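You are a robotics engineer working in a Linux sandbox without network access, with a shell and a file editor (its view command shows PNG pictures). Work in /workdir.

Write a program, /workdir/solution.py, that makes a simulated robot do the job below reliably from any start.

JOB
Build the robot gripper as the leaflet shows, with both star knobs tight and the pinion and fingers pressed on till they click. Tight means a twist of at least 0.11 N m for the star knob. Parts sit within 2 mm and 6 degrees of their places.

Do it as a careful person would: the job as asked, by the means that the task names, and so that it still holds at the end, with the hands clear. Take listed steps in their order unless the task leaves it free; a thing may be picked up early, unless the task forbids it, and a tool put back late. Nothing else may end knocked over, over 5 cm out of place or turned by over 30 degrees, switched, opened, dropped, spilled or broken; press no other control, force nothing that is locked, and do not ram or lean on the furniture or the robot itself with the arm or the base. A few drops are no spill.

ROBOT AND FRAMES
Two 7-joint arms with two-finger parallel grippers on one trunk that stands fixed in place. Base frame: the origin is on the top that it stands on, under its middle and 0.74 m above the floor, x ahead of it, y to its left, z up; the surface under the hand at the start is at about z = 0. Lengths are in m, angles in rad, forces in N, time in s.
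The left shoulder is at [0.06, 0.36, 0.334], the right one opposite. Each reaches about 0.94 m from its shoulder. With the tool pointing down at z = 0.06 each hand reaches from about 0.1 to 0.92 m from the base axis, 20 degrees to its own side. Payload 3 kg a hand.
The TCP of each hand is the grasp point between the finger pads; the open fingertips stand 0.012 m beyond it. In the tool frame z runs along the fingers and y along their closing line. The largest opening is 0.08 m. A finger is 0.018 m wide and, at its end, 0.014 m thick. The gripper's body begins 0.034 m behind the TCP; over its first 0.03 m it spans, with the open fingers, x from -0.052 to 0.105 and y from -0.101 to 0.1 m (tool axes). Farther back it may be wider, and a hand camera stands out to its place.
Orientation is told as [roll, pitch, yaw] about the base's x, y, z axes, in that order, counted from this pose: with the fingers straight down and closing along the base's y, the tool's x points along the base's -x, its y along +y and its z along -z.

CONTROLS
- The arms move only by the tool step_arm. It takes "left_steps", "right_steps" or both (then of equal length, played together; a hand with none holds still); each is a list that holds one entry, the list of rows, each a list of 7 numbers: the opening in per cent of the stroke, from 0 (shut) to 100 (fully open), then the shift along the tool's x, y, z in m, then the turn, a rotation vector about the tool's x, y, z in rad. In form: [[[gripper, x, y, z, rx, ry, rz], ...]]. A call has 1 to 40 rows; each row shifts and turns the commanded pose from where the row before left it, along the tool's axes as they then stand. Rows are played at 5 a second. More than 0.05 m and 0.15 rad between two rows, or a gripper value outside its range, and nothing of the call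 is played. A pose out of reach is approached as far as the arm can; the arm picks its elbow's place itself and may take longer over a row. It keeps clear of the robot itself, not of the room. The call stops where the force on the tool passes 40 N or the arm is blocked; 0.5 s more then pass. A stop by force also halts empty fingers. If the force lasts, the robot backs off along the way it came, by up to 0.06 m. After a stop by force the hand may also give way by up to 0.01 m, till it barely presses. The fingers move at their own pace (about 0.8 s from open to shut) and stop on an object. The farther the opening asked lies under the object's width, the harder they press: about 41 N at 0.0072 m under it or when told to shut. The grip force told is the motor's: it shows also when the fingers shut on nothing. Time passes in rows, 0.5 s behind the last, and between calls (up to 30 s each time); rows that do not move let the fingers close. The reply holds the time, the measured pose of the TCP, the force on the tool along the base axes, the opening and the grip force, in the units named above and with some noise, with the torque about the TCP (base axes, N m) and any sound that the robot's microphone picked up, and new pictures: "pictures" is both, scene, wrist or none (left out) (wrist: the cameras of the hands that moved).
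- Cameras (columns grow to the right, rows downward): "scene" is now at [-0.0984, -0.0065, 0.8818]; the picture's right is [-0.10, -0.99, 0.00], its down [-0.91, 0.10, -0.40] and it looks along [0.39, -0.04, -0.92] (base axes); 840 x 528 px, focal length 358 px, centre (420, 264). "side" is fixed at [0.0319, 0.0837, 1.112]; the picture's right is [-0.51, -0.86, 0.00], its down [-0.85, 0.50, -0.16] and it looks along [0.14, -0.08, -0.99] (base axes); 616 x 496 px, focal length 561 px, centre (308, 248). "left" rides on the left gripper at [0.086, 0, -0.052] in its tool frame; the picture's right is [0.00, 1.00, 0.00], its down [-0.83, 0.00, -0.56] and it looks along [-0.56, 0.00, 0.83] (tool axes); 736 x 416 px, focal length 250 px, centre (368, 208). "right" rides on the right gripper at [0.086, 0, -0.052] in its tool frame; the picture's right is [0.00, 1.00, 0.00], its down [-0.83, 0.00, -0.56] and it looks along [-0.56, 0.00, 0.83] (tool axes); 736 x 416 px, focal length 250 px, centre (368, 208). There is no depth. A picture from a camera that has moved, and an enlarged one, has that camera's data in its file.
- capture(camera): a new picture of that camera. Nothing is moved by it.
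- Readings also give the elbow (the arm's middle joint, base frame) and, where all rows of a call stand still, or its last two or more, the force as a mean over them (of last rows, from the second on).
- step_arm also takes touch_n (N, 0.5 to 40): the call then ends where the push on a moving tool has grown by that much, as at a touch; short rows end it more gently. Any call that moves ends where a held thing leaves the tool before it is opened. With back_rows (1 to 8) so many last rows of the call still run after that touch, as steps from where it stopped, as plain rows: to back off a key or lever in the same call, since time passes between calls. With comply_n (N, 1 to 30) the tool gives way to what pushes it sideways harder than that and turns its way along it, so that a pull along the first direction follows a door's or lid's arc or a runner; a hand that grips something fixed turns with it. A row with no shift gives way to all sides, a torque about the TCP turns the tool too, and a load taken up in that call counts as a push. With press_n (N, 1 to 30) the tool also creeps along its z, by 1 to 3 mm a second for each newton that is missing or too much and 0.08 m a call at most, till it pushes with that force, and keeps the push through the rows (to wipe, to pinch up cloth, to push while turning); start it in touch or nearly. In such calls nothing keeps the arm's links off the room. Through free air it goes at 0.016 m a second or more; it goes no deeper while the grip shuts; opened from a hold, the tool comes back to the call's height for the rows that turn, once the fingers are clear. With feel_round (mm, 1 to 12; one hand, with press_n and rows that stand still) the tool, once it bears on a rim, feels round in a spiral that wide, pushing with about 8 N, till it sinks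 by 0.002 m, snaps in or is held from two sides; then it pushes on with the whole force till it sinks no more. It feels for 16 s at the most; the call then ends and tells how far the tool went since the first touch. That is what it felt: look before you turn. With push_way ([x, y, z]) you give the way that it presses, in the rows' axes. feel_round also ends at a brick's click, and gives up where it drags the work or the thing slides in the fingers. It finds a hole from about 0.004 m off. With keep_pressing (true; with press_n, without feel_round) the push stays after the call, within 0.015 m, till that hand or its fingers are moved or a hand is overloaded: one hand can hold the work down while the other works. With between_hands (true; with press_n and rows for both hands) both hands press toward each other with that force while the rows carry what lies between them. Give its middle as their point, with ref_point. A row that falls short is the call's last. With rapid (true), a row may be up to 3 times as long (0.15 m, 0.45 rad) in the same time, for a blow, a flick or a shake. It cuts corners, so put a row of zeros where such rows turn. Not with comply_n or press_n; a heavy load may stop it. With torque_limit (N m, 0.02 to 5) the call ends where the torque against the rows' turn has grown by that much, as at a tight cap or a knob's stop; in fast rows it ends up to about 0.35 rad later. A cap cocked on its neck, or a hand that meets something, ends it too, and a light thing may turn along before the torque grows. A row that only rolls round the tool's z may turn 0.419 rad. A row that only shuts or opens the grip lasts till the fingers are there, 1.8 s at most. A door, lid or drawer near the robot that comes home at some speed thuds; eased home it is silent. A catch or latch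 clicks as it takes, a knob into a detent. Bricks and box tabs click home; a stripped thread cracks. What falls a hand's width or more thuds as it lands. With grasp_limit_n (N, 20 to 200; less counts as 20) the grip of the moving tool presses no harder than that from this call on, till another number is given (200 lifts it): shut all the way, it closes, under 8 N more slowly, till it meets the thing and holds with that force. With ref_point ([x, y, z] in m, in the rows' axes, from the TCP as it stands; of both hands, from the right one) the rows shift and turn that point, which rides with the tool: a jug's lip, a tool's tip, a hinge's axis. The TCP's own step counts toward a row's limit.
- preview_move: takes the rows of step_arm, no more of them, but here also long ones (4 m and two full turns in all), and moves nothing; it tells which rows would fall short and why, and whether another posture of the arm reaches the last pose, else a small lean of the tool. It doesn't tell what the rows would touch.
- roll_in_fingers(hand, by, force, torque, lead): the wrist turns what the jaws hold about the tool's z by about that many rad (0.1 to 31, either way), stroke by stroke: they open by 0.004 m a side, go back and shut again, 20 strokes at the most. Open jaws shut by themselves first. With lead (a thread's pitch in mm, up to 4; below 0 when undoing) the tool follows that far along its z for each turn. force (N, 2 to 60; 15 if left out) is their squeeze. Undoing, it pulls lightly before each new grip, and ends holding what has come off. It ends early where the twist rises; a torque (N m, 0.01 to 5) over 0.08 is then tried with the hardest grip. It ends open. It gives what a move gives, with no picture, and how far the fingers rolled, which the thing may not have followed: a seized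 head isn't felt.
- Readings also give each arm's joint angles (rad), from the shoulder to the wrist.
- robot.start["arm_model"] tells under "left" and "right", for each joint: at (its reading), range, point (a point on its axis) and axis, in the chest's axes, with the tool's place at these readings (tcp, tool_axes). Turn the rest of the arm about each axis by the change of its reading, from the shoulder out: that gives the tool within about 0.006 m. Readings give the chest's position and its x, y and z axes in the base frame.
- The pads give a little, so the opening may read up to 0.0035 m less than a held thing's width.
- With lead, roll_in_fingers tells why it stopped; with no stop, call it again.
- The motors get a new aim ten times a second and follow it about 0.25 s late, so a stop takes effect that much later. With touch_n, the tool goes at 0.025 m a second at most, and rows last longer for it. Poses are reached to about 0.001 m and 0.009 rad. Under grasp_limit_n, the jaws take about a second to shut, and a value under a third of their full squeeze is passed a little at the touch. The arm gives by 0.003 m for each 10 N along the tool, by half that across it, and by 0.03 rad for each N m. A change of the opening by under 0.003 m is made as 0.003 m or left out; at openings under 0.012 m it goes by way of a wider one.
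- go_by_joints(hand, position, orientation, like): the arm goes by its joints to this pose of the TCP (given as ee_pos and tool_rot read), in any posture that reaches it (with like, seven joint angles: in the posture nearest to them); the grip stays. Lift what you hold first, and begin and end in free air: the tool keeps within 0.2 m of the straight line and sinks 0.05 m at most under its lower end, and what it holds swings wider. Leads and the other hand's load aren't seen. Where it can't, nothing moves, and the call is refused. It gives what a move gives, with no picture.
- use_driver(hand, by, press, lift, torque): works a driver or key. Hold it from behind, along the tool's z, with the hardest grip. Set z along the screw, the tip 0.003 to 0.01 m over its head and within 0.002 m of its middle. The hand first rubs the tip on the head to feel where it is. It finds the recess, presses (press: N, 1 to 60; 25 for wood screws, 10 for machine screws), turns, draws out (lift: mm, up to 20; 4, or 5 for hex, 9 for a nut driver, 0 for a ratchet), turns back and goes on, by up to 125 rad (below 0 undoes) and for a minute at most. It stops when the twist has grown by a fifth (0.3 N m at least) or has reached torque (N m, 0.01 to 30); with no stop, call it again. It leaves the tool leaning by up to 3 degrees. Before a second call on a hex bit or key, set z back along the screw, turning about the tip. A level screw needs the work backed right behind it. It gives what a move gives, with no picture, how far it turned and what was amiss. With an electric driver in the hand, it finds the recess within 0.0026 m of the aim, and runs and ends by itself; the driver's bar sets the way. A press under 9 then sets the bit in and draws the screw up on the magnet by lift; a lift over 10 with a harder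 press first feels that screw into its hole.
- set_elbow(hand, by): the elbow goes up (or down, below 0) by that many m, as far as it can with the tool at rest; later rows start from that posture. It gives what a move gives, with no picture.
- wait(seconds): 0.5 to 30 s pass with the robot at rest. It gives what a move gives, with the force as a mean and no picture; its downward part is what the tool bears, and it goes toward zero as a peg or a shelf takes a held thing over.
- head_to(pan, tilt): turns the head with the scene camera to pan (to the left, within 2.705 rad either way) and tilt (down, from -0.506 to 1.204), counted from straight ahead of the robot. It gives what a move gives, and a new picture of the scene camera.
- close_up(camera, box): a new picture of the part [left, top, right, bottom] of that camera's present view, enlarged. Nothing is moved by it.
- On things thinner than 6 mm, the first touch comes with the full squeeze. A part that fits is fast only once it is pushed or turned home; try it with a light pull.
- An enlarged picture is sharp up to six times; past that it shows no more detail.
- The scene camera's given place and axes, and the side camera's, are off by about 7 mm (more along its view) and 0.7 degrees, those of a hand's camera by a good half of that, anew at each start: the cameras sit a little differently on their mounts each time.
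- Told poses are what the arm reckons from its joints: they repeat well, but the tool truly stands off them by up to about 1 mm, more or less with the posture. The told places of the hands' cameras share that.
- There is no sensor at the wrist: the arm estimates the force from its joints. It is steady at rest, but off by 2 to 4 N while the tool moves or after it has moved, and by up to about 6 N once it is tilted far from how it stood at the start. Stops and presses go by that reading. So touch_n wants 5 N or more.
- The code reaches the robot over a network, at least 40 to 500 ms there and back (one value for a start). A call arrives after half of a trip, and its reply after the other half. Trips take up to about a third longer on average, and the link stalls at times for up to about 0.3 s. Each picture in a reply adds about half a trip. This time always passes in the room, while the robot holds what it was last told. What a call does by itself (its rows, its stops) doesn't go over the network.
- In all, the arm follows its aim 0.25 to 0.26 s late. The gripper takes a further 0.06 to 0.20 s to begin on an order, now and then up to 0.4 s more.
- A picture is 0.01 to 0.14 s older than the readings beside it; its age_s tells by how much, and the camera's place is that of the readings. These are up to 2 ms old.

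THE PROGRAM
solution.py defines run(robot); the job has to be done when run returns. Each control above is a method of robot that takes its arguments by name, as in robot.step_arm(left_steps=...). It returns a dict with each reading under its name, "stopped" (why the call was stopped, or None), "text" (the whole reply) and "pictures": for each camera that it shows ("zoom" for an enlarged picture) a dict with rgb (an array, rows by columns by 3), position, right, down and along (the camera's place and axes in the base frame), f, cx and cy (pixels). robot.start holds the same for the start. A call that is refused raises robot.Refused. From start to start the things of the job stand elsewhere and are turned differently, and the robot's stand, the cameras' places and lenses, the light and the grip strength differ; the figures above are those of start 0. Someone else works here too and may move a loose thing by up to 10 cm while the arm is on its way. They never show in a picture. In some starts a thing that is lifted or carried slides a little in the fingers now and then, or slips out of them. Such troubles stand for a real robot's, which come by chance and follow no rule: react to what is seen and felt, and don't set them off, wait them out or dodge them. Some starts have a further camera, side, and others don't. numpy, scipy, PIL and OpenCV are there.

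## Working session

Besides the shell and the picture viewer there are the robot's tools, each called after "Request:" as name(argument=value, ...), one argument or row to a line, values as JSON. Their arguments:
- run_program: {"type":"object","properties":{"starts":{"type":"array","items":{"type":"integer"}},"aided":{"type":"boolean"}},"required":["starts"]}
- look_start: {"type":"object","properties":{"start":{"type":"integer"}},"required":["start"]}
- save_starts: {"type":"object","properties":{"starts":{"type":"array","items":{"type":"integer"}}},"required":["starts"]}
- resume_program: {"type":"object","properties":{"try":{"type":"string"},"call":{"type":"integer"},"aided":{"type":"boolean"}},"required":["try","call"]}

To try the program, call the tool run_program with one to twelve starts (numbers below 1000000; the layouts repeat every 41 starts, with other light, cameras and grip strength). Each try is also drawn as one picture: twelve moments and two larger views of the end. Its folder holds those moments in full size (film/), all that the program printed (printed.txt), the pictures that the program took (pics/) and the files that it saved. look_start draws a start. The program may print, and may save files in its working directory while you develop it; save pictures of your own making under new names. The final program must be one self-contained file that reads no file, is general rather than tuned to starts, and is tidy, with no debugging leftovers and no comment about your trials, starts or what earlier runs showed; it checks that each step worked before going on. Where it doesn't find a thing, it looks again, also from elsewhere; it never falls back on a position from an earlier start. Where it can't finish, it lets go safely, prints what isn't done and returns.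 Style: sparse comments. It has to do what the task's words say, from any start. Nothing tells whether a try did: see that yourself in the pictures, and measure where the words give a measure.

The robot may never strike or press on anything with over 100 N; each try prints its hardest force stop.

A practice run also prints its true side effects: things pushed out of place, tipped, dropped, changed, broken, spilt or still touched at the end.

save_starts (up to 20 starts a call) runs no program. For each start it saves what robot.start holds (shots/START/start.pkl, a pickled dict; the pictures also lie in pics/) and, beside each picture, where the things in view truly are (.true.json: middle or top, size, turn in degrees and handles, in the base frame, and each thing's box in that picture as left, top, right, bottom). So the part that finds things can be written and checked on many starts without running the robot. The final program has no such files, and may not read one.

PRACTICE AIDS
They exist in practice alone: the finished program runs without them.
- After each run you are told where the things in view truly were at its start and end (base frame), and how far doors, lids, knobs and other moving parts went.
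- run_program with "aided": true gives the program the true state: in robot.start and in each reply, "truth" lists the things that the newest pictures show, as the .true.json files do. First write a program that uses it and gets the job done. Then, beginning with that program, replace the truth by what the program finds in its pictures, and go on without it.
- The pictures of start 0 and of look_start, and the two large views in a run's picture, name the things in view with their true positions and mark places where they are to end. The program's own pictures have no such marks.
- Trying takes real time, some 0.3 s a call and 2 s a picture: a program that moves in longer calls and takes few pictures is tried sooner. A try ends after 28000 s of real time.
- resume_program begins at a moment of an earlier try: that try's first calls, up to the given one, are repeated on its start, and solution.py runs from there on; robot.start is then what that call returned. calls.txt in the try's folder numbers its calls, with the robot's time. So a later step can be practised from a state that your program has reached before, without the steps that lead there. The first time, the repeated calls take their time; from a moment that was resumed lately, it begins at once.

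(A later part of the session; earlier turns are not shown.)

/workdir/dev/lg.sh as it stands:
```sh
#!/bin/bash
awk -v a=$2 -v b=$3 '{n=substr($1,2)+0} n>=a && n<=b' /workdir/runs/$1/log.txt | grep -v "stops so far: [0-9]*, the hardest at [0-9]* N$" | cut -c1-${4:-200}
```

Request:
run_program(
  starts=[200,201,202,203,204,210,214,222,231,233,236,239],
  aided=true,
)

```text
start 200: the program ran to its end; ended at 65 s after 31 calls; force stops 0; side effects: none; picture: runs/036_start200/film.png
truly, at the start (base frame, m): gripper body middle [0.275, 0.218, 0.03], turned -89.0 degrees; servo middle [0.433, 0.083, 0.021], turned 75.0 degrees; slotted cover middle [0.425, -0.135, 0.015], turned -90.0 degrees; toothed rack middle [0.361, 0.12, 0.018], turned -135.0 degrees; spacer middle [0.491, -0.087, 0.009], turned 26.0 degrees; finger tip middle [0.343, -0.028, 0.014], turned -65.0 degrees; toothed rack middle [0.243, 0.415, 0.018], turned -56.0 degrees; spacer middle [0.297, -0.013, 0.009], turned 155.0 degrees; finger tip middle [0.099, -0.023, 0.014], turned -176.0 degrees; pinion middle [0.162, 0.09, 0.004], turned -175.0 degrees; star knob middle [0.227, -0.055, 0.007], turned -142.0 degrees; gripper finger middle [0.28, -0.151, 0.007], turned 122.0 degrees; star knob middle [0.36, 0.044, 0.007], turned 179.0 degrees; gripper finger middle [0.046, -0.207, 0.007], turned 173.0 degrees; leaflet middle [0.624, 0.05, 0.133], turned -90.0 degrees; thumb nut middle [0.3, 0.56, 0.007], turned -90.0 degrees
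truly, at the end (base frame, m): gripper body middle [0.275, 0.218, 0.03], turned -89.0 degrees; servo middle [0.433, 0.083, 0.021], turned 75.0 degrees; slotted cover middle [0.425, -0.135, 0.015], turned -90.0 degrees; toothed rack middle [0.361, 0.12, 0.018], turned -135.0 degrees; spacer middle [0.491, -0.087, 0.009], turned 26.0 degrees; finger tip middle [0.343, -0.028, 0.014], turned -65.0 degrees; toothed rack middle [0.243, 0.415, 0.018], turned -56.0 degrees; spacer middle [0.297, -0.013, 0.009], turned 155.0 degrees; finger tip middle [0.099, -0.023, 0.014], turned -176.0 degrees; pinion middle [0.162, 0.09, 0.004], turned -175.0 degrees; star knob middle [0.227, -0.055, 0.007], turned -142.0 degrees; gripper finger middle [0.28, -0.151, 0.007], turned 122.0 degrees; star knob middle [0.36, 0.044, 0.007], turned 179.0 degrees; gripper finger middle [0.046, -0.207, 0.007], turned 173.0 degrees; carton of orange filament middle [0.46, -0.426, 0.105], turned -85.0 degrees; thumb nut middle [0.3, 0.56, 0.007], turned -90.0 degrees
[30] ("the views of the body don't agree")
[30] ("the left hand can't get over the body")
[30] ("the left hand can't get over the body")
Stopped, since the left hand can't get over the body. Not done: finding the kit, fitting a servo, fitting a pinion, fitting a rack, fitting a rack, fitting a spacer, fitting a spacer, fitting a cover, fitting a knob, tightening a knob, fitting a knob, tightening a knob, fitting a finger, fitting a finger, fitting a tip, fitting a tip.

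start 201: the program ran to its end; ended at 1485 s after 604 calls; force stops 1, the hardest at 40 N; side effects: none; picture: runs/036_start201/film.png
truly, at the start (base frame, m): gripper body middle [0.277, -0.094, 0.03], turned -105.0 degrees; servo middle [0.231, 0.079, 0.021], turned -75.0 degrees; slotted cover middle [0.375, -0.135, 0.015], turned -90.0 degrees; toothed rack middle [0.261, 0.312, 0.018], turned -83.0 degrees; spacer middle [0.176, 0.111, 0.009], turned -78.0 degrees; finger tip middle [0.092, 0.048, 0.014], turned -101.0 degrees; toothed rack middle [0.217, 0.244, 0.018], turned 105.0 degrees; spacer middle [0.266, 0.136, 0.009], turned -97.0 degrees; finger tip middle [0.145, 0.0, 0.014], turned -37.0 degrees; pinion middle [0.302, 0.019, 0.004], turned 105.0 degrees; star knob middle [0.345, 0.183, 0.007], turned 179.0 degrees; gripper finger middle [0.103, 0.188, 0.007], turned -179.0 degrees; star knob middle [0.23, -0.294, 0.007], turned 82.0 degrees; gripper finger middle [0.163, -0.128, 0.007], turned 109.0 degrees; leaflet middle [0.564, -0.038, 0.133], turned -89.0 degrees; carton of orange filament middle [0.41, -0.426, 0.105], turned -85.0 degrees
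truly, at the end (base frame, m): gripper body middle [0.32, 0.04, 0.03], turned -90.0 degrees; servo middle [0.32, 0.05, 0.025], turned -90.0 degrees; slotted cover middle [0.32, 0.04, 0.05], turned -90.0 degrees; toothed rack middle [0.303, 0.041, 0.048], turned -90.0 degrees; spacer middle [0.321, 0.104, 0.039], turned -99.0 degrees; finger tip middle [0.319, 0.07, 0.1], turned -91.0 degrees; toothed rack middle [0.337, 0.04, 0.048], turned 90.0 degrees; spacer middle [0.32, -0.024, 0.039], turned 150.0 degrees; finger tip middle [0.321, 0.011, 0.1], turned -91.0 degrees; pinion middle [0.32, 0.04, 0.044], turned 68.0 degrees; star knob middle [0.32, -0.024, 0.059], turned -20.0 degrees; gripper finger middle [0.329, 0.07, 0.082], turned 89.0 degrees; star knob middle [0.32, 0.104, 0.059], turned 109.0 degrees; gripper finger middle [0.311, 0.011, 0.082], turned -90.0 degrees; carton of orange filament middle [0.41, -0.426, 0.105], turned -85.0 degrees; thumb nut middle [0.25, 0.56, 0.007], turned -90.0 degrees
[262] ("the hands didn't get to the knob together")
The gripper is built.

start 202: the program ran to its end; ended at 1520 s after 623 calls; force stops 0; side effects: none; picture: runs/036_start202/film.png
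truly, at the start (base frame, m): gripper body middle [0.101, -0.168, 0.03], turned 72.0 degrees; servo middle [0.282, -0.342, 0.021], turned 108.0 degrees; slotted cover middle [0.425, -0.335, 0.015], turned -90.0 degrees; toothed rack middle [0.411, -0.01, 0.018], turned -87.0 degrees; spacer middle [0.372, -0.254, 0.009], turned 20.0 degrees; finger tip middle [0.291, -0.066, 0.014], turned -18.0 degrees; toothed rack middle [0.162, 0.134, 0.018], turned 97.0 degrees; spacer middle [0.237, -0.095, 0.009], turned -89.0 degrees; finger tip middle [0.327, -0.167, 0.014], turned -1.0 degrees; pinion middle [0.326, 0.024, 0.004], turned -136.0 degrees; star knob middle [0.346, -0.109, 0.007], turned -89.0 degrees; gripper finger middle [0.311, -0.227, 0.007], turned 133.0 degrees; star knob middle [0.307, -0.122, 0.007], turned 10.0 degrees; gripper finger middle [0.355, -0.329, 0.007], turned 6.0 degrees; leaflet middle [0.581, -0.186, 0.133], turned -85.0 degrees; carton of orange filament middle [0.46, -0.626, 0.105], turned -85.0 degrees
truly, at the end (base frame, m): gripper body middle [0.241, 0.063, 0.03], turned 89.0 degrees; servo middle [0.241, 0.054, 0.025], turned 88.0 degrees; slotted cover middle [0.241, 0.063, 0.05], turned 89.0 degrees; toothed rack middle [0.224, 0.065, 0.048], turned -91.0 degrees; spacer middle [0.239, 0.0, 0.039], turned 79.0 degrees; finger tip middle [0.241, 0.034, 0.1], turned -91.0 degrees; toothed rack middle [0.258, 0.063, 0.048], turned 89.0 degrees; spacer middle [0.242, 0.127, 0.039], turned -46.0 degrees; finger tip middle [0.24, 0.094, 0.1], turned 88.0 degrees; pinion middle [0.241, 0.064, 0.044], turned -136.0 degrees; star knob middle [0.242, 0.127, 0.059], turned -149.0 degrees; gripper finger middle [0.249, 0.094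, 0.082], turned 88.0 degrees; star knob middle [0.24, -0.001, 0.059], turned 176.0 degrees; gripper finger middle [0.232, 0.034, 0.082], turned -91.0 degrees; carton of orange filament middle [0.46, -0.626, 0.105], turned -85.0 degrees; carton of grey filament middle [0.46, -0.62, 0.035], turned -92.0 degrees
[96] Lost("the servo isn't where it was")
[203] ("the jaws didn't get hold of the spacer")
[209] Lost("the spacer isn't where it was")
The gripper is built.

start 203: the program ran to its end; ended at 1543 s after 542 calls; force stops 1, the hardest at 44 N; side effects: none; picture: runs/036_start203/film.png
truly, at the start (base frame, m): gripper body middle [0.312, -0.108, 0.03], turned 84.0 degrees; servo middle [0.33, -0.245, 0.021], turned 118.0 degrees; slotted cover middle [0.425, -0.285, 0.015], turned -90.0 degrees; toothed rack middle [0.152, -0.176, 0.018], turned 72.0 degrees; spacer middle [0.321, 0.073, 0.009], turned 139.0 degrees; finger tip middle [0.376, -0.018, 0.014], turned 160.0 degrees; toothed rack middle [0.227, 0.19, 0.018], turned 91.0 degrees; spacer middle [0.203, -0.034, 0.009], turned 110.0 degrees; finger tip middle [0.372, -0.398, 0.014], turned 106.0 degrees; pinion middle [0.47, 0.153, 0.004], turned -37.0 degrees; star knob middle [0.392, -0.066, 0.007], turned 89.0 degrees; gripper finger middle [0.206, -0.372, 0.007], turned -54.0 degrees; star knob middle [0.199, -0.232, 0.007], turned -174.0 degrees; gripper finger middle [0.165, -0.103, 0.007], turned -85.0 degrees; carton of orange filament middle [0.46, -0.576, 0.105], turned -85.0 degrees; leaflet middle [0.604, -0.075, 0.133], turned -91.0 degrees
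truly, at the end (base frame, m): gripper body middle [0.279, -0.06, 0.03], turned 90.0 degrees; servo middle [0.279, -0.07, 0.025], turned 91.0 degrees; slotted cover middle [0.279, -0.06, 0.05], turned -90.0 degrees; toothed rack middle [0.296, -0.06, 0.048], turned 90.0 degrees; spacer middle [0.278, 0.004, 0.039], turned 119.0 degrees; finger tip middle [0.278, -0.03, 0.1], turned 90.0 degrees; toothed rack middle [0.262, -0.061, 0.048], turned -90.0 degrees; spacer middle [0.279, -0.124, 0.039], turned 86.0 degrees; finger tip middle [0.28, -0.091, 0.1], turned 90.0 degrees; pinion middle [0.279, -0.06, 0.044], turned -44.0 degrees; star knob middle [0.279, 0.004, 0.059], turned -1.0 degrees; gripper finger middle [0.288, -0.03, 0.082], turned 90.0 degrees; star knob middle [0.279, -0.124, 0.059], turned -104.0 degrees; gripper finger middle [0.271, -0.091, 0.082], turned -90.0 degrees; carton of orange filament middle [0.46, -0.576, 0.105], turned -85.0 degrees; carton of grey filament middle [0.46, -0.57, 0.035], turned -92.0 degrees
The gripper is built.

start 204: the program ran to its end; ended at 1424 s after 545 calls; force stops 1, the hardest at 65 N; side effects: none; picture: runs/036_start204/film.png
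truly, at the start (base frame, m): gripper body middle [0.192, -0.142, 0.03], turned -12.0 degrees; servo middle [0.424, -0.092, 0.021], turned 64.0 degrees; slotted cover middle [0.425, -0.285, 0.015], turned -90.0 degrees; toothed rack middle [0.267, 0.187, 0.018], turned 130.0 degrees; spacer middle [0.349, -0.108, 0.009], turned -94.0 degrees; finger tip middle [0.342, -0.072, 0.014], turned -170.0 degrees; toothed rack middle [0.28, -0.019, 0.018], turned 91.0 degrees; spacer middle [0.223, -0.07, 0.009], turned -126.0 degrees; finger tip middle [0.433, -0.021, 0.014], turned -62.0 degrees; pinion middle [0.24, 0.1, 0.004], turned -7.0 degrees; star knob middle [0.36, -0.306, 0.007], turned 151.0 degrees; gripper finger middle [0.141, -0.218, 0.007], turned 87.0 degrees; star knob middle [0.304, -0.084, 0.007], turned -117.0 degrees; gripper finger middle [0.177, -0.308, 0.007], turned 72.0 degrees; leaflet middle [0.609, -0.08, 0.133], turned -91.0 degrees; carton of orange filament middle [0.46, -0.576, 0.105], turned -85.0 degrees
truly, at the end (base frame, m): gripper body middle [0.386, 0.098, 0.03], turned 90.0 degrees; servo middle [0.386, 0.088, 0.025], turned 90.0 degrees; slotted cover middle [0.386, 0.098, 0.05], turned -90.0 degrees; toothed rack middle [0.369, 0.097, 0.048], turned -90.0 degrees; spacer middle [0.385, 0.162, 0.039], turned -71.0 degrees; finger tip middle [0.384, 0.127, 0.1], turned -90.0 degrees; toothed rack middle [0.403, 0.097, 0.048], turned 90.0 degrees; spacer middle [0.386, 0.034, 0.039], turned -127.0 degrees; finger tip middle [0.388, 0.067, 0.1], turned 90.0 degrees; pinion middle [0.386, 0.098, 0.044], turned 0.0 degrees; star knob middle [0.386, 0.034, 0.059], turned 31.0 degrees; gripper finger middle [0.394, 0.127,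 0.082], turned 91.0 degrees; star knob middle [0.386, 0.162, 0.059], turned 136.0 degrees; gripper finger middle [0.378, 0.067, 0.082], turned -91.0 degrees; carton of orange filament middle [0.46, -0.576, 0.105], turned -85.0 degrees; thumb nut middle [0.3, 0.47, 0.007], turned -90.0 degrees
[48] Lost('the body slipped out of the right hand')
[466] Lost('the finger slipped out of the left hand')
The gripper is built.

start 210: the program ran to its end; ended at 1543 s after 655 calls; force stops 0; side effects: none; picture: runs/036_start210/film.png
truly, at the start (base frame, m): gripper body middle [0.392, 0.094, 0.03], turned 10.0 degrees; servo middle [0.124, 0.032, 0.021], turned 54.0 degrees; slotted cover middle [0.435, -0.049, 0.015], turned -93.0 degrees; toothed rack middle [0.095, 0.195, 0.018], turned 14.0 degrees; spacer middle [0.499, -0.045, 0.009], turned 56.0 degrees; finger tip middle [0.222, -0.195, 0.014], turned 82.0 degrees; toothed rack middle [0.222, 0.128, 0.018], turned 91.0 degrees; spacer middle [0.311, 0.432, 0.009], turned -151.0 degrees; finger tip middle [0.263, 0.052, 0.014], turned -60.0 degrees; pinion middle [0.423, 0.199, 0.004], turned -36.0 degrees; star knob middle [0.122, -0.091, 0.007], turned 69.0 degrees; gripper finger middle [0.302, 0.2, 0.007], turned -157.0 degrees; star knob middle [0.299, -0.051, 0.007], turned -110.0 degrees; gripper finger middle [0.194, -0.01, 0.007], turned 118.0 degrees; leaflet middle [0.624, 0.15, 0.133], turned -90.0 degrees; carton of orange filament middle [0.46, -0.326, 0.105], turned -85.0 degrees
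truly, at the end (base frame, m): gripper body middle [0.363, 0.06, 0.03], turned 90.0 degrees; servo middle [0.363, 0.05, 0.025], turned 89.0 degrees; slotted cover middle [0.362, 0.06, 0.05], turned -90.0 degrees; toothed rack middle [0.345, 0.06, 0.048], turned -90.0 degrees; spacer middle [0.363, 0.124, 0.039], turned 89.0 degrees; finger tip middle [0.361, 0.09, 0.1], turned 90.0 degrees; toothed rack middle [0.38, 0.06, 0.048], turned 90.0 degrees; spacer middle [0.362, -0.004, 0.039], turned -36.0 degrees; finger tip middle [0.364, 0.03, 0.1], turned -90.0 degrees; pinion middle [0.363, 0.06, 0.044], turned -45.0 degrees; star knob middle [0.363, -0.004, 0.059], turned 2.0 degrees; gripper finger middle [0.371, 0.09, 0.082], turned 89.0 degrees; star knob middle [0.363, 0.124, 0.059], turned 123.0 degrees; gripper finger middle [0.354, 0.03, 0.082], turned -90.0 degrees; thumb nut middle [0.3, 0.66, 0.007], turned -90.0 degrees; thumb nut middle [0.24, 0.66, 0.007], turned -90.0 degrees
The gripper is built.

start 214: the program ran to its end; ended at 1462 s after 520 calls; force stops 1, the hardest at 125 N; side effects: none; picture: runs/036_start214/film.png
truly, at the start (base frame, m): gripper body middle [0.243, 0.012, 0.03], turned -79.0 degrees; servo middle [0.228, -0.133, 0.021], turned -112.0 degrees; slotted cover middle [0.375, -0.235, 0.015], turned -90.0 degrees; toothed rack middle [0.355, 0.159, 0.018], turned -17.0 degrees; spacer middle [0.373, -0.138, 0.009], turned 131.0 degrees; finger tip middle [0.431, 0.012, 0.014], turned -82.0 degrees; toothed rack middle [0.357, 0.027, 0.018], turned 163.0 degrees; spacer middle [0.167, -0.04, 0.009], turned 55.0 degrees; finger tip middle [0.127, -0.135, 0.014], turned -106.0 degrees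; pinion middle [0.11, 0.116, 0.004], turned -64.0 degrees; star knob middle [0.273, 0.214, 0.007], turned -11.0 degrees; gripper finger middle [0.35, -0.086, 0.007], turned -66.0 degrees; star knob middle [0.285, -0.096, 0.007], turned -100.0 degrees; gripper finger middle [0.226, -0.246, 0.007], turned 24.0 degrees; leaflet middle [0.577, -0.082, 0.133], turned -90.0 degrees; thumb nut middle [0.25, 0.46, 0.007], turned -90.0 degrees
truly, at the end (base frame, m): gripper body middle [0.296, 0.06, 0.03], turned -151.0 degrees; servo middle [0.305, 0.065, 0.025], turned -151.0 degrees; slotted cover middle [0.296, 0.06, 0.05], turned -152.0 degrees; toothed rack middle [0.304, 0.045, 0.048], turned 28.0 degrees; spacer middle [0.241, 0.03, 0.039], turned 72.0 degrees; finger tip middle [0.271, 0.044, 0.1], turned -152.0 degrees; toothed rack middle [0.288, 0.075, 0.048], turned -151.0 degrees; spacer middle [0.353, 0.091, 0.039], turned -8.0 degrees; finger tip middle [0.322, 0.074, 0.1], turned 28.0 degrees; pinion middle [0.296, 0.06, 0.044], turned -174.0 degrees; star knob middle [0.24, 0.029, 0.059], turned -95.0 degrees; gripper finger middle [0.266, 0.053, 0.082], turned -151.0 degrees; star knob middle [0.353, 0.091, 0.059], turned 131.0 degrees; gripper finger middle [0.327, 0.066, 0.082], turned 28.0 degrees; carton of orange filament middle [0.41, -0.526, 0.105], turned -85.0 degrees; carton of grey filament middle [0.41, -0.52, 0.035], turned -92.0 degrees
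[219] ('the left arm was stopped on its way')
[235] ("the hands didn't get to the knob together")
The gripper is built.

start 222: the program ran to its end; ended at 1561 s after 644 calls; force stops 1, the hardest at 40 N; side effects: none; picture: runs/036_start222/film.png
truly, at the start (base frame, m): gripper body middle [0.263, -0.423, 0.03], turned -69.0 degrees; servo middle [0.121, 0.017, 0.021], turned 67.0 degrees; slotted cover middle [0.426, -0.324, 0.015], turned -90.0 degrees; toothed rack middle [0.416, -0.079, 0.018], turned 29.0 degrees; spacer middle [0.358, -0.224, 0.009], turned 150.0 degrees; finger tip middle [0.192, -0.046, 0.014], turned 168.0 degrees; toothed rack middle [0.291, -0.211, 0.018], turned -42.0 degrees; spacer middle [0.432, 0.072, 0.009], turned -147.0 degrees; finger tip middle [0.177, -0.462, 0.014], turned 91.0 degrees; pinion middle [0.18, 0.039, 0.004], turned 86.0 degrees; star knob middle [0.294, -0.133, 0.007], turned -116.0 degrees; gripper finger middle [0.365, -0.463, 0.007], turned -102.0 degrees; star knob middle [0.379, -0.17, 0.007], turned -60.0 degrees; gripper finger middle [0.298, -0.307, 0.007], turned -163.0 degrees; leaflet middle [0.615, -0.124, 0.133], turned -91.0 degrees; carton of orange filament middle [0.46, -0.626, 0.105], turned -85.0 degrees
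truly, at the end (base frame, m): gripper body middle [0.3, 0.02, 0.03], turned -90.0 degrees; servo middle [0.3, 0.029, 0.025], turned -90.0 degrees; slotted cover middle [0.3, 0.02, 0.05], turned -90.0 degrees; toothed rack middle [0.283, 0.019, 0.048], turned -90.0 degrees; spacer middle [0.3, 0.084, 0.039], turned -169.0 degrees; finger tip middle [0.302, -0.011, 0.1], turned -90.0 degrees; toothed rack middle [0.317, 0.02, 0.048], turned 90.0 degrees; spacer middle [0.301, -0.044, 0.039], turned -148.0 degrees; finger tip middle [0.298, 0.05, 0.1], turned 89.0 degrees; pinion middle [0.3, 0.019, 0.044], turned 90.0 degrees; star knob middle [0.3, 0.084, 0.059], turned 77.0 degrees; gripper finger middle [0.292, -0.011, 0.082], turned -90.0 degrees; star knob middle [0.3, -0.044, 0.059], turned 133.0 degrees; gripper finger middle [0.308, 0.05, 0.082], turned 89.0 degrees; carton of orange filament middle [0.46, -0.626, 0.105], turned -85.0 degrees; carton of grey filament middle [0.46, -0.62, 0.035], turned -92.0 degrees
[582] Lost("the tip isn't where it was")
The gripper is built.

start 231: the program ran to its end; ended at 1819 s after 1249 calls; force stops 1, the hardest at 40 N; side effects: none; picture: runs/036_start231/film.png
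truly, at the start (base frame, m): gripper body middle [0.235, 0.212, 0.03], turned 85.0 degrees; servo middle [0.43, 0.046, 0.021], turned -20.0 degrees; slotted cover middle [0.425, -0.335, 0.015], turned -90.0 degrees; toothed rack middle [0.396, -0.144, 0.018], turned 82.0 degrees; finger tip middle [0.354, -0.202, 0.014], turned 97.0 degrees; toothed rack middle [0.261, -0.279, 0.018], turned 31.0 degrees; spacer middle [0.324, -0.129, 0.009], turned -5.0 degrees; finger tip middle [0.288, -0.066, 0.014], turned -126.0 degrees; pinion middle [0.202, 0.058, 0.004], turned 16.0 degrees; star knob middle [0.251, 0.02, 0.007], turned 166.0 degrees; gripper finger middle [0.145, -0.169, 0.007], turned -139.0 degrees; star knob middle [0.268, -0.429, 0.007], turned 144.0 degrees; gripper finger middle [0.495, -0.328, 0.007], turned 169.0 degrees; leaflet middle [0.624, -0.15, 0.133], turned -90.0 degrees; carton of orange filament middle [0.46, -0.626, 0.105], turned -85.0 degrees; carton of grey filament middle [0.46, -0.62, 0.035], turned -92.0 degrees
truly, at the end (base frame, m): gripper body middle [0.34, 0.059, 0.03], turned 90.0 degrees; servo middle [0.341, 0.049, 0.025], turned 89.0 degrees; slotted cover middle [0.425, -0.335, 0.015], turned -90.0 degrees; toothed rack middle [0.358, 0.059, 0.048], turned 90.0 degrees; finger tip middle [0.354, -0.202, 0.014], turned 97.0 degrees; toothed rack middle [0.323, 0.059, 0.048], turned -90.0 degrees; spacer middle [0.341, 0.123, 0.039], turned 63.0 degrees; finger tip middle [0.288, -0.066, 0.014], turned -126.0 degrees; pinion middle [0.341, 0.059, 0.044], turned 44.0 degrees; star knob middle [0.251, 0.02, 0.007], turned 166.0 degrees; gripper finger middle [0.145, -0.169, 0.007], turned -139.0 degrees; star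 knob middle [0.268, -0.429, 0.007], turned 144.0 degrees; gripper finger middle [0.495, -0.328, 0.007], turned 169.0 degrees; carton of orange filament middle [0.46, -0.626, 0.105], turned -85.0 degrees; carton of grey filament middle [0.46, -0.62, 0.035], turned -92.0 degrees; gearbox cover middle [0.4, 0.475, 0.012], turned -85.0 degrees
[70] Lost("the servo isn't where it was")
[83] Lost('the servo slipped out of the right hand')
[122] ('the servo slid in the jaws')
[198] ('the rack slid in the jaws')
[335] ('no spacer is to be seen')
[353] Lost("the spacer isn't where it was")
[446] ('no spacer is to be seen')
[653] Lost('no hand gets to the spacer')
[764] Lost("the spacer isn't where it was")
[1063] Lost('no hand gets to the spacer')
Stopped, since no spacer is to be seen. Not done: fitting a spacer, fitting a cover, fitting a knob, tightening a knob, fitting a knob, tightening a knob, fitting a finger, fitting a finger, fitting a tip, fitting a tip.

start 233: the program ran to its end; ended at 1589 s after 689 calls; force stops 0; side effects: none; picture: runs/036_start233/film.png
truly, at the start (base frame, m): gripper body middle [0.304, 0.157, 0.03], turned 73.0 degrees; servo middle [0.112, 0.025, 0.021], turned -21.0 degrees; slotted cover middle [0.321, -0.235, 0.015], turned -91.0 degrees; toothed rack middle [0.401, 0.183, 0.018], turned -110.0 degrees; spacer middle [0.082, 0.156, 0.009], turned -53.0 degrees; finger tip middle [0.184, -0.092, 0.014], turned -119.0 degrees; toothed rack middle [0.292, 0.008, 0.018], turned 4.0 degrees; spacer middle [0.276, -0.038, 0.009], turned -136.0 degrees; finger tip middle [0.153, -0.209, 0.014], turned -146.0 degrees; pinion middle [0.107, -0.175, 0.004], turned -57.0 degrees; star knob middle [0.17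, -0.15, 0.007], turned -35.0 degrees; gripper finger middle [0.011, -0.142, 0.007], turned -93.0 degrees; star knob middle [0.128, -0.063, 0.007], turned 157.0 degrees; gripper finger middle [0.252, -0.11, 0.007], turned -136.0 degrees; leaflet middle [0.533, -0.083, 0.133], turned -90.0 degrees; leaflet middle [0.508, 0.71, 0.133], turned -90.0 degrees
truly, at the end (base frame, m): gripper body middle [0.301, 0.079, 0.03], turned 91.0 degrees; servo middle [0.302, 0.068, 0.025], turned 91.0 degrees; slotted cover middle [0.301, 0.078, 0.05], turned -89.0 degrees; toothed rack middle [0.284, 0.077, 0.048], turned -89.0 degrees; spacer middle [0.302, 0.015, 0.039], turned -76.0 degrees; finger tip middle [0.299, 0.108, 0.1], turned -89.0 degrees; toothed rack middle [0.318, 0.079, 0.048], turned 91.0 degrees; spacer middle [0.3, 0.143, 0.039], turned -112.0 degrees; finger tip middle [0.303, 0.047, 0.1], turned -90.0 degrees; pinion middle [0.302, 0.078, 0.044], turned 2.0 degrees; star knob middle [0.3, 0.143, 0.059], turned -58.0 degrees; gripper finger middle [0.293, 0.047, 0.082], turned -90.0 degrees; star knob middle [0.303, 0.015, 0.059], turned 58.0 degrees; gripper finger middle [0.309, 0.109, 0.082], turned 91.0 degrees; carton of orange filament middle [0.36, -0.526, 0.105], turned -85.0 degrees; carton of grey filament middle [0.36, -0.52, 0.035], turned -92.0 degrees
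[114] ('the servo slid in the jaws')
[238] ('the spacer slid in the jaws')
[347] ("the hands didn't get to the knob together")
[600] Lost('the finger slipped out of the left hand')
The gripper is built.

start 236: the program ran to its end; ended at 1564 s after 560 calls; force stops 0; side effects: none; picture: runs/036_start236/film.png
truly, at the start (base frame, m): gripper body middle [0.373, -0.03, 0.03], turned 154.0 degrees; servo middle [0.384, 0.165, 0.021], turned 160.0 degrees; slotted cover middle [0.425, -0.235, 0.015], turned -90.0 degrees; toothed rack middle [0.459, 0.235, 0.018], turned -100.0 degrees; spacer middle [0.391, 0.076, 0.009], turned -159.0 degrees; finger tip middle [0.148, -0.17, 0.014], turned 123.0 degrees; toothed rack middle [0.162, 0.031, 0.018], turned -81.0 degrees; spacer middle [0.204, -0.063, 0.009], turned -50.0 degrees; finger tip middle [0.268, -0.117, 0.014], turned 84.0 degrees; pinion middle [0.254, 0.268, 0.004], turned -42.0 degrees; star knob middle [0.491, -0.154, 0.007], turned -128.0 degrees; gripper finger middle [0.294, -0.245, 0.007], turned 4.0 degrees; star knob middle [0.319, -0.365, 0.007], turned 82.0 degrees; gripper finger middle [0.124, -0.085, 0.007], turned -18.0 degrees; leaflet middle [0.626, -0.092, 0.133], turned -91.0 degrees; carton of orange filament middle [0.46, -0.526, 0.105], turned -85.0 degrees
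truly, at the end (base frame, m): gripper body middle [0.301, 0.019, 0.03], turned 90.0 degrees; servo middle [0.301, 0.009, 0.025], turned 90.0 degrees; slotted cover middle [0.301, 0.019, 0.05], turned -90.0 degrees; toothed rack middle [0.318, 0.018, 0.048], turned 90.0 degrees; spacer middle [0.301, 0.083, 0.039], turned -160.0 degrees; finger tip middle [0.302, -0.011, 0.1], turned 89.0 degrees; toothed rack middle [0.283, 0.019, 0.048], turned -90.0 degrees; spacer middle [0.3, -0.045, 0.039], turned -52.0 degrees; finger tip middle [0.301, 0.048, 0.1], turned -90.0 degrees; pinion middle [0.301, 0.019, 0.044], turned -90.0 degrees; star knob middle [0.301, 0.083, 0.059], turned 135.0 degrees; gripper finger middle [0.31, 0.048, 0.082], turned 90.0 degrees; star knob middle [0.3, -0.045, 0.059], turned -45.0 degrees; gripper finger middle [0.292, -0.011, 0.082], turned -91.0 degrees; carton of orange filament middle [0.46, -0.526, 0.105], turned -85.0 degrees; gearbox cover middle [0.4, 0.575, 0.012], turned -85.0 degrees
[322] ('the knob slid in the jaws')
The gripper is built.

start 239: the program ran to its end; ended at 1470 s after 599 calls; force stops 0; side effects: none; picture: runs/036_start239/film.png
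truly, at the start (base frame, m): gripper body middle [0.302, -0.005, 0.03], turned -172.0 degrees; servo middle [0.371, 0.13, 0.021], turned -14.0 degrees; slotted cover middle [0.43, -0.123, 0.015], turned -92.0 degrees; toothed rack middle [0.317, 0.201, 0.018], turned -46.0 degrees; spacer middle [0.229, 0.06, 0.009], turned 172.0 degrees; finger tip middle [0.492, -0.086, 0.014], turned 43.0 degrees; toothed rack middle [0.185, 0.282, 0.018], turned 104.0 degrees; spacer middle [0.395, 0.091, 0.009], turned -87.0 degrees; finger tip middle [0.39, -0.226, 0.014], turned -148.0 degrees; pinion middle [0.1, 0.211, 0.004], turned 26.0 degrees; star knob middle [0.497, -0.168, 0.007], turned 116.0 degrees; gripper finger middle [0.048, -0.097, 0.007], turned 30.0 degrees; star knob middle [0.118, -0.132, 0.007], turned 7.0 degrees; gripper finger middle [0.13, 0.047, 0.007], turned 28.0 degrees; leaflet middle [0.627, 0.064, 0.133], turned -90.0 degrees; thumb nut middle [0.3, 0.56, 0.007], turned -90.0 degrees
truly, at the end (base frame, m): gripper body middle [0.322, -0.02, 0.03], turned 88.0 degrees; servo middle [0.322, -0.03, 0.025], turned 88.0 degrees; slotted cover middle [0.321, -0.021, 0.05], turned -92.0 degrees; toothed rack middle [0.339, -0.021, 0.048], turned 88.0 degrees; spacer middle [0.318, -0.085, 0.039], turned 147.0 degrees; finger tip middle [0.322, -0.05, 0.1], turned 87.0 degrees; toothed rack middle [0.305, -0.02, 0.048], turned -93.0 degrees; spacer middle [0.325, 0.044, 0.039], turned -87.0 degrees; finger tip middle [0.321, 0.01, 0.1], turned -92.0 degrees; pinion middle [0.322, -0.02, 0.044], turned -2.0 degrees; star knob middle [0.324, 0.043, 0.059], turned 15.0 degrees; gripper finger middle [0.312, -0.05, 0.082], turned -92.0 degrees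; star knob middle [0.319, -0.084, 0.059], turned -137.0 degrees; gripper finger middle [0.331, 0.009, 0.082], turned 88.0 degrees; carton of orange filament middle [0.46, -0.426, 0.105], turned -85.0 degrees; thumb nut middle [0.3, 0.56, 0.007], turned -90.0 degrees
[471] ('the right arm finds no free way')
The gripper is built.
```

```bash
cd /workdir; cat /tmp/mc1.log /tmp/mc2.log | grep -c ^ok; grep -hv ^ok /tmp/mc1.log /tmp/mc2.log | wc -l; pgrep -af mc.py; dev/lg.sh 036_start214 205 240 260 | head -70; ls runs/036_start214 | grep state | tr '\n' ' '
```

```text
698
23
[205 t414]   low 0.4 [-0.2 -0.3  0.   0.   0.   3.4] joint [-0.  -0.1  0.2  0.   0.   1.1]
[206 t417]    rows 3 miss [ 0.3 -0.2  0.2  0.6  3.4  4.5] F [ 1.9 -0.9 -0.6] w 0.0185
[207 t420]       > step_arm {'touch_n': 5} stopped in row 9 (right hand): the force on the tool changed by as much as was asked; the commanded pose now lies on the row's line, as far along as the tool got
[207 t420]    rows 11 miss [ 0.1  0.3 -2.9 -0.4  3.4  4.5] F [ 1.2 -1.6 -1.1] w 0.0185
[207 t420]   in knob 0 0 [-0.2  0.3  4.9  0.4  3.4 -4.4] [ 1.2 -1.6 -1.1]
[208 t421]    rows 1 miss [ 0.   0.  -1.5  0.   0.   0. ] F [ 0.6 -2.3  2.6] w 0.0185
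[209 t423]    rows 8 miss [-0.4  0.  -1.1 -3.   1.9  3.2] F [-0.3 -3.1  3.5] w 0.0185
[210 t425]    rows 2 miss [ 0.2  0.1  0.1 -0.   1.   2. ] F [-0.6 -2.2 -0.4] w 0.0265
[211 t426]    rows 3 miss [ 0.2  0.1  1.3  0.  -0.  -9. ] F [ 0.2 -1.4 -2.4] w 0.0265
[212 t426] identify body right [np.float64(0.59)] [ 0.6  0.9 -1.2] up [0. 0. 1.] z -1.9
[212 t426]   member knob 0.61 [   -0.5     0.7     3.7     0.      0.  -1026.5]
[212 t426] ## tightening a knob
[213 t430]    rows 2 miss [-0.1  0.1 -0.1 -1.3 -0.9  0.6] F [-1.2  0.9 -1.8] w 0.0751
[214 t434]    swing right [ 0.96 -0.05  0.15 -2.73  0.02  2.68 -0.75] miss 0.017 0.7 
[215 t434] identify body right [np.float64(0.45)] [-0.7 -0.6  1. ] up [0. 0. 1.] z -0.9
[216 t438]    swing left [ 0.79 -0.28 -0.28 -2.52 -0.1   1.11 -0.37] miss 0.008 0.6 
[217 t440]    swing left [ 1.1   0.61 -0.87 -2.59 -1.11  2.3  -0.13] miss 0.023 0.4 
[218 t442]       > go_by_joints {'hand': 'left'} stops so far: 1, the hardest at 125 N | stopped (left hand): the force on the tool passed its limit at 125 N (the readings are from after the stop); the commanded pose is now the measured one
[218 t442]    swing left [ 1.43  1.5  -1.47 -2.66 -2.12  3.49  0.11] miss 1.056 143.9 stopped (left hand): the force on the tool passed its limit at 125 N (the readings are from after the stop); the commanded pose is now the measured one
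[219 t443]    swing left [ 1.1   0.61 -0.87 -2.59 -1.11  2.3  -0.13] miss 0.021 0.7 
[219 t443] TROUBLE Trouble('the left arm was stopped on its way') 
[220 t443]   shift body 270 274 6 [np.float64(4.1), np.float64(3.5), np.float64(4.4), np.float64(3.7), np.float64(3.7)]
[221 t451]    rows 2 miss [0. 0. 0. 0. 0. 0.] F [ 0.9 -0.5 -1.2] w 0.0679
[222 t453]    swing left [ 0.89  0.07 -0.43 -2.47 -0.56  1.84 -0.46] miss 0.033 0.5 
[223 t456]    swing left [ 0.7  -0.45  0.   -2.35  0.    1.4  -0.8 ] miss 0.023 1.0 
[224 t458]    swing right [ 0.93  0.19  0.22 -2.54 -0.1   2.72  0.45] miss 0.004 0.2 
[225 t458] identify body right [np.float64(0.57)] [-0.1  0.5 -0.6] up [0. 0. 1.] z -1.4
[226 t463]    rows 13 miss [-0.  -0.1  0.1  2.   1.  -1.3] F [-2.5 -1.   0. ] w 0.0679
[227 t463]   low 0.24 [-1.1  0.2  0.   0.   0.   0. ] joint [-0.3 -0.1  0.7  0.   0.  -0.8]
[228 t466]    rows 2 miss [ 0.1 -0.2  0.2  0.   0.  -1.3] F [-3.4 -2.6  4. ] w 0.0558
[229 t466]   shut body 0.0558 0.3 [-0.1 -0.5  0.   0.   0.   1.5] hold [-0.3 -0.7  0.9 -0.4  0.7 -1.7]
[230 t468]    rows 3 miss [ 0.9  0.7  0.5  0.   1.  -1.3] F [ 0.3 -0.7 -5.4] w 0.0558
[231 t471]    swing right [ 0.82  0.25  0.22 -2.45 -0.12  2.69  1.4 ] miss 0.008 0.2 
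[232 t474]    rows 12 miss [-0.3  0.  -0.3 -0.4  1.3  3.3] F [-1.4 -0.8 -2.7] w 0.0558
[233 t478]       > step_arm {'touch_n': 6} stops so far: 1, the hardest at 125 N | stopped in row 11 (right hand): the force on the tool changed by as much as was asked; the commanded pose now lies on the row's line, as far along as the tool got
[233 t478]    rows 11 miss [ 0.  -0.1 -2.8 -0.4  0.3  3.3] F [ 0.8 -1.7 -2. ] w 0.0558
[233 t478]   put body [ 0.  -0.1 -0.8 -0.4  0.3  3.3] height 0.8 [ 0.8 -1.7 -2. ]
[234 t479]    rows 2 miss [-0.3  0.1 -0.   0.   1.   0. ] F [ 1.2 -1.  -0.6] w 0.0679
[235 t480]    rows 3 miss [ 0.1 -0.4 -0.2 -0.  -1.  -0. ] F [-0.2 -1.9 -2.3] w 0.0679
[235 t480] TROUBLE Trouble("the hands didn't get to the knob together") 
[237 t483]    rows 2 miss [0.2 0.3 0.5 0.  1.  0. ] F [-0.1 -1.8 -2.1] w 0.0278
[238 t485]    swing right [ 0.83  0.02  0.29 -2.63 -0.01  2.65  0.35] miss 0.122 0.4 
[239 t485] identify body right [np.float64(0.5)] [-0.3 -0.4 -0.6] up [0. 0. 1.] z -0.6
[240 t492]    swing left [ 0.32  0.1  -0.72 -2.37 -0.57  1.87  1.75] miss 0.049 0.7 
c0000_kit.state c0052_servo.state c0074_pinion.state c0098_rack.state c0116_rack.state c0135_spacer.state c0154_spacer.state c0172_cover.state c0190_knob.state c0212_knob.state c0219_trouble.state c0235_trouble.state c0302_knob.state c0323_knob.state c0396_finger.state c0436_finger.state c0471_tip.state c0497_tip.state 
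```

```bash
cd /workdir; dev/lg.sh 036_start200 0 31 220 | grep -v "seen\|rows" | head -60; cat runs/036_start200/printed.txt | head
```

```text
[0 t0] ## finding the kit
[1 t1] wall 0.7260000000000003
[4 t6]    swing left [ 0.7  -0.45  0.   -2.35  0.    1.4  -0.8 ] miss 0.025 0.7 
[5 t9]    swing right [ 0.02 -0.08  0.04 -1.97 -0.01  1.65  1.21] miss 0.008 0.9 
[6 t10]    swing right [-0.7  -0.45  0.   -2.35  0.    1.4   0.8 ] miss 0.023 0.7 
[7 t12] wall 0.7280000000000003
[9 t12]   refit carton 1.22 [ 2. -4. 40.]
[9 t12] bulky carton True 1.32 [ 0.472 -0.446] -3
[9 t12]   refit leaflet 0.94 [4. 8. 0.]
[9 t12] bulky leaflet True 0.94 [0.544 0.027] 0
[9 t12]   refit leaflet 0.72 [0. 4. 0.]
[9 t12] bulky leaflet False 0.74 [0.515 0.81 ] 0
[19 t12]   views left 0.0
[20 t43]    swing left [ 0.57 -0.66 -0.64 -2.67 -0.59  1.81 -1.18] miss 0.038 0.6 
[21 t45]    swing left [ 0.47 -0.88 -1.31 -2.98 -1.19  2.21 -1.55] miss 0.032 0.4 
[22 t45] identify body left [np.float64(0.17), np.float64(0.48), np.float64(0.4), np.float64(0.0)] [-49.  347.5  -1.4] up [0. 1. 0.] z 28.0
[23 t50]    swing left [ 0.64 -0.32 -1.43 -2.82 -1.94  2.95 -1.48] miss 0.021 0.6 
[24 t51]    swing left [ 0.81  0.21 -1.57 -2.66 -2.7   3.66 -1.4 ] miss 0.024 0.6 
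[26 t54]    swing left [ 0.21 -0.03 -0.91 -2.83 -1.42  3.18 -1.09] miss 0.036 0.3 
[27 t56]    swing left [-0.4  -0.28 -0.24 -2.99 -0.16  2.7  -0.75] miss 0.008 0.4 
[29 t60]    swing left [ 0.2  -0.72 -1.22 -2.99 -1.06  2.36  1.3 ] miss 0.057 0.4 
[30 t60]   calibration view 0.72 [-37.6 -12.5 -24.2 -46.5   6.3 190.6]
[30 t60]   calibration view 0.07 [-22.2   3.9  -0.1  -1.8  -3.5 -62.5]
[30 t60]   calibration view 0.0 [0. 0. 0. 0. 0. 0.]
[30 t60]   calibration view 0.0 [0. 0. 0. 0. 0. 0.]
[30 t60] TROUBLE Trouble("the views of the body don't agree") 
[30 t60] TROUBLE Trouble("the left hand can't get over the body") 
[30 t60] TROUBLE Trouble("the left hand can't get over the body") 
[30 t60] TROUBLE Trouble("the left hand can't get over the body") 
[30 t60] TROUBLE Trouble("the left hand can't get over the body") 
[30 t60] TROUBLE Trouble("the left hand can't get over the body") 
[30 t60] TROUBLE Trouble("the left hand can't get over the body") 
[30 t60] TROUBLE Trouble("the left hand can't get over the body") 
[30 t60] TROUBLE Trouble("the left hand can't get over the body") 
[30 t60] TROUBLE Trouble("the left hand can't get over the body") 
[30 t60] TROUBLE Trouble("the left hand can't get over the body") 
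[30 t60] TROUBLE Trouble("the left hand can't get over the body") 
[30 t60] TROUBLE Trouble("the left hand can't get over the body") 
[30 t60] TROUBLE Trouble("the left hand can't get over the body") 
[31 t65]    swing left [ 0.7  -0.45  0.   -2.35  0.    1.4  -0.8 ] miss 0.021 0.7 
[30] ("the views of the body don't agree")
[30] ("the left hand can't get over the body")
[30] ("the left hand can't get over the body")
Stopped, since the left hand can't get over the body. Not done: finding the kit, fitting a servo, fitting a pinion, fitting a rack, fitting a rack, fitting a spacer, fitting a spacer, fitting a cover, fitting a knob, tightening a knob, fitting a knob, tightening a knob, fitting a finger, fitting a finger, fitting a tip, fitting a tip.
```

```bash
cd /workdir; dev/lg.sh 036_start200 9 22 200 | grep "seen" | head -40; ls runs/036_start200 runs/036_start200/pics | head -60 | tr '\n' ' '; echo; ls runs/036_start214/pics | grep -E "^(21|22)[0-9]" | tr '\n' ' '; ls runs/036_start214/film; grep -E "^ *(21[4-9])" runs/036_start214/calls.txt | cut -c1-400
```

```text
[9 t12]   seen body 0.68 [0.295 0.199 0.029] up [0. 0. 1.] -90
[9 t12]   seen cover 0.82 [ 0.441 -0.157  0.014] up [0. 0. 1.] 90
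[10 t12]   seen servo 0.73 [0.451 0.061 0.02 ] up [0. 0. 1.] 75
[10 t12]   seen pinion 0.68 [0.179 0.071 0.004] up [-0. -0.  1.] -175
[10 t12]   seen rack 0.54 [0.379 0.1   0.018] up [0. 0. 1.] -136
[10 t12]   seen spacer 0.78 [ 0.313 -0.033  0.009] up [0. 0. 1.] 0
[10 t12]   seen spacer 0.73 [ 0.507 -0.109  0.009] up [0. 0. 1.] 0
[10 t12]   seen knob 0.7 [ 0.243 -0.074  0.007] up [0. 0. 1.] 8
[10 t12]   seen knob 0.6 [0.377 0.023 0.007] up [0. 0. 1.] 29
[10 t12]   seen finger 0.69 [ 0.295 -0.171  0.007] up [-0.994  0.    -0.113] -59
[10 t12]   seen tip 0.71 [ 0.359 -0.049  0.014] up [0. 0. 1.] 114
[11 t12]   seen finger 0.62 [ 0.059 -0.224  0.007] up [-0.994  0.    -0.113] -7
[11 t12]   seen tip 0.33 [ 0.116 -0.041  0.014] up [0. 0. 1.] 2
[13 t12]   seen knob 0.73 [ 0.243 -0.074  0.007] up [0. 0. 1.] 6
[15 t12]   seen finger 0.62 [ 0.059 -0.224  0.007] up [-0.994  0.    -0.113] -7
[16 t12]   seen rack 0.57 [0.244 0.421 0.018] up [0. 0. 1.] -55
runs/036_start200: c0000_kit.state c0030_trouble.state calls.txt film film.png log.txt pics printed.txt s0022_see_body.jpg s0022_see_body.pkl solution.py  runs/036_start200/pics: 000_left.json 000_left.png 000_right.json 000_right.png 000_scene.json 000_scene.png 000_side.json 000_side.png 001_scene.json 001_scene.png 008_scene.json 008_scene.png 009_left.json 009_left.png 010_right.json 010_right.png 011_zoom.json 011_zoom.png 012_zoom.json 012_zoom.png 014_zoom.json 014_zoom.png 015_zoom.json 015_zoom.png 017_zoom.json 017_zoom.png 018_zoom.json 018_zoom.png 019_zoom.json 019_zoom.png 021_zoom.json 021_zoom.png 022_zoom.json 022_zoom.png 023_zoom.json 023_zoom.png 027_zoom.json 027_zoom.png 031_zoom.json 031_zoom.png 035_zoom.json 035_zoom.png 037_zoom.json 037_zoom.png 
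210_zoom.json 210_zoom.png 212_zoom.json 212_zoom.png 215_zoom.json 215_zoom.png 217_zoom.json 217_zoom.png 223_zoom.json 223_zoom.png 226_zoom.json 226_zoom.png 228_zoom.json 228_zoom.png 00_0s.png
01_33s.png
02_106s.png
03_165s.png
04_235s.png
05_327s.png
06_458s.png
07_652s.png
08_868s.png
09_1082s.png
10_1272s.png
11_1462s.png
214 434.1 s go_by_joints
215 434.4 s close_up
216 437.6 s go_by_joints
217 440.1 s go_by_joints
218 441.7 s go_by_joints
219 442.8 s go_by_joints
```

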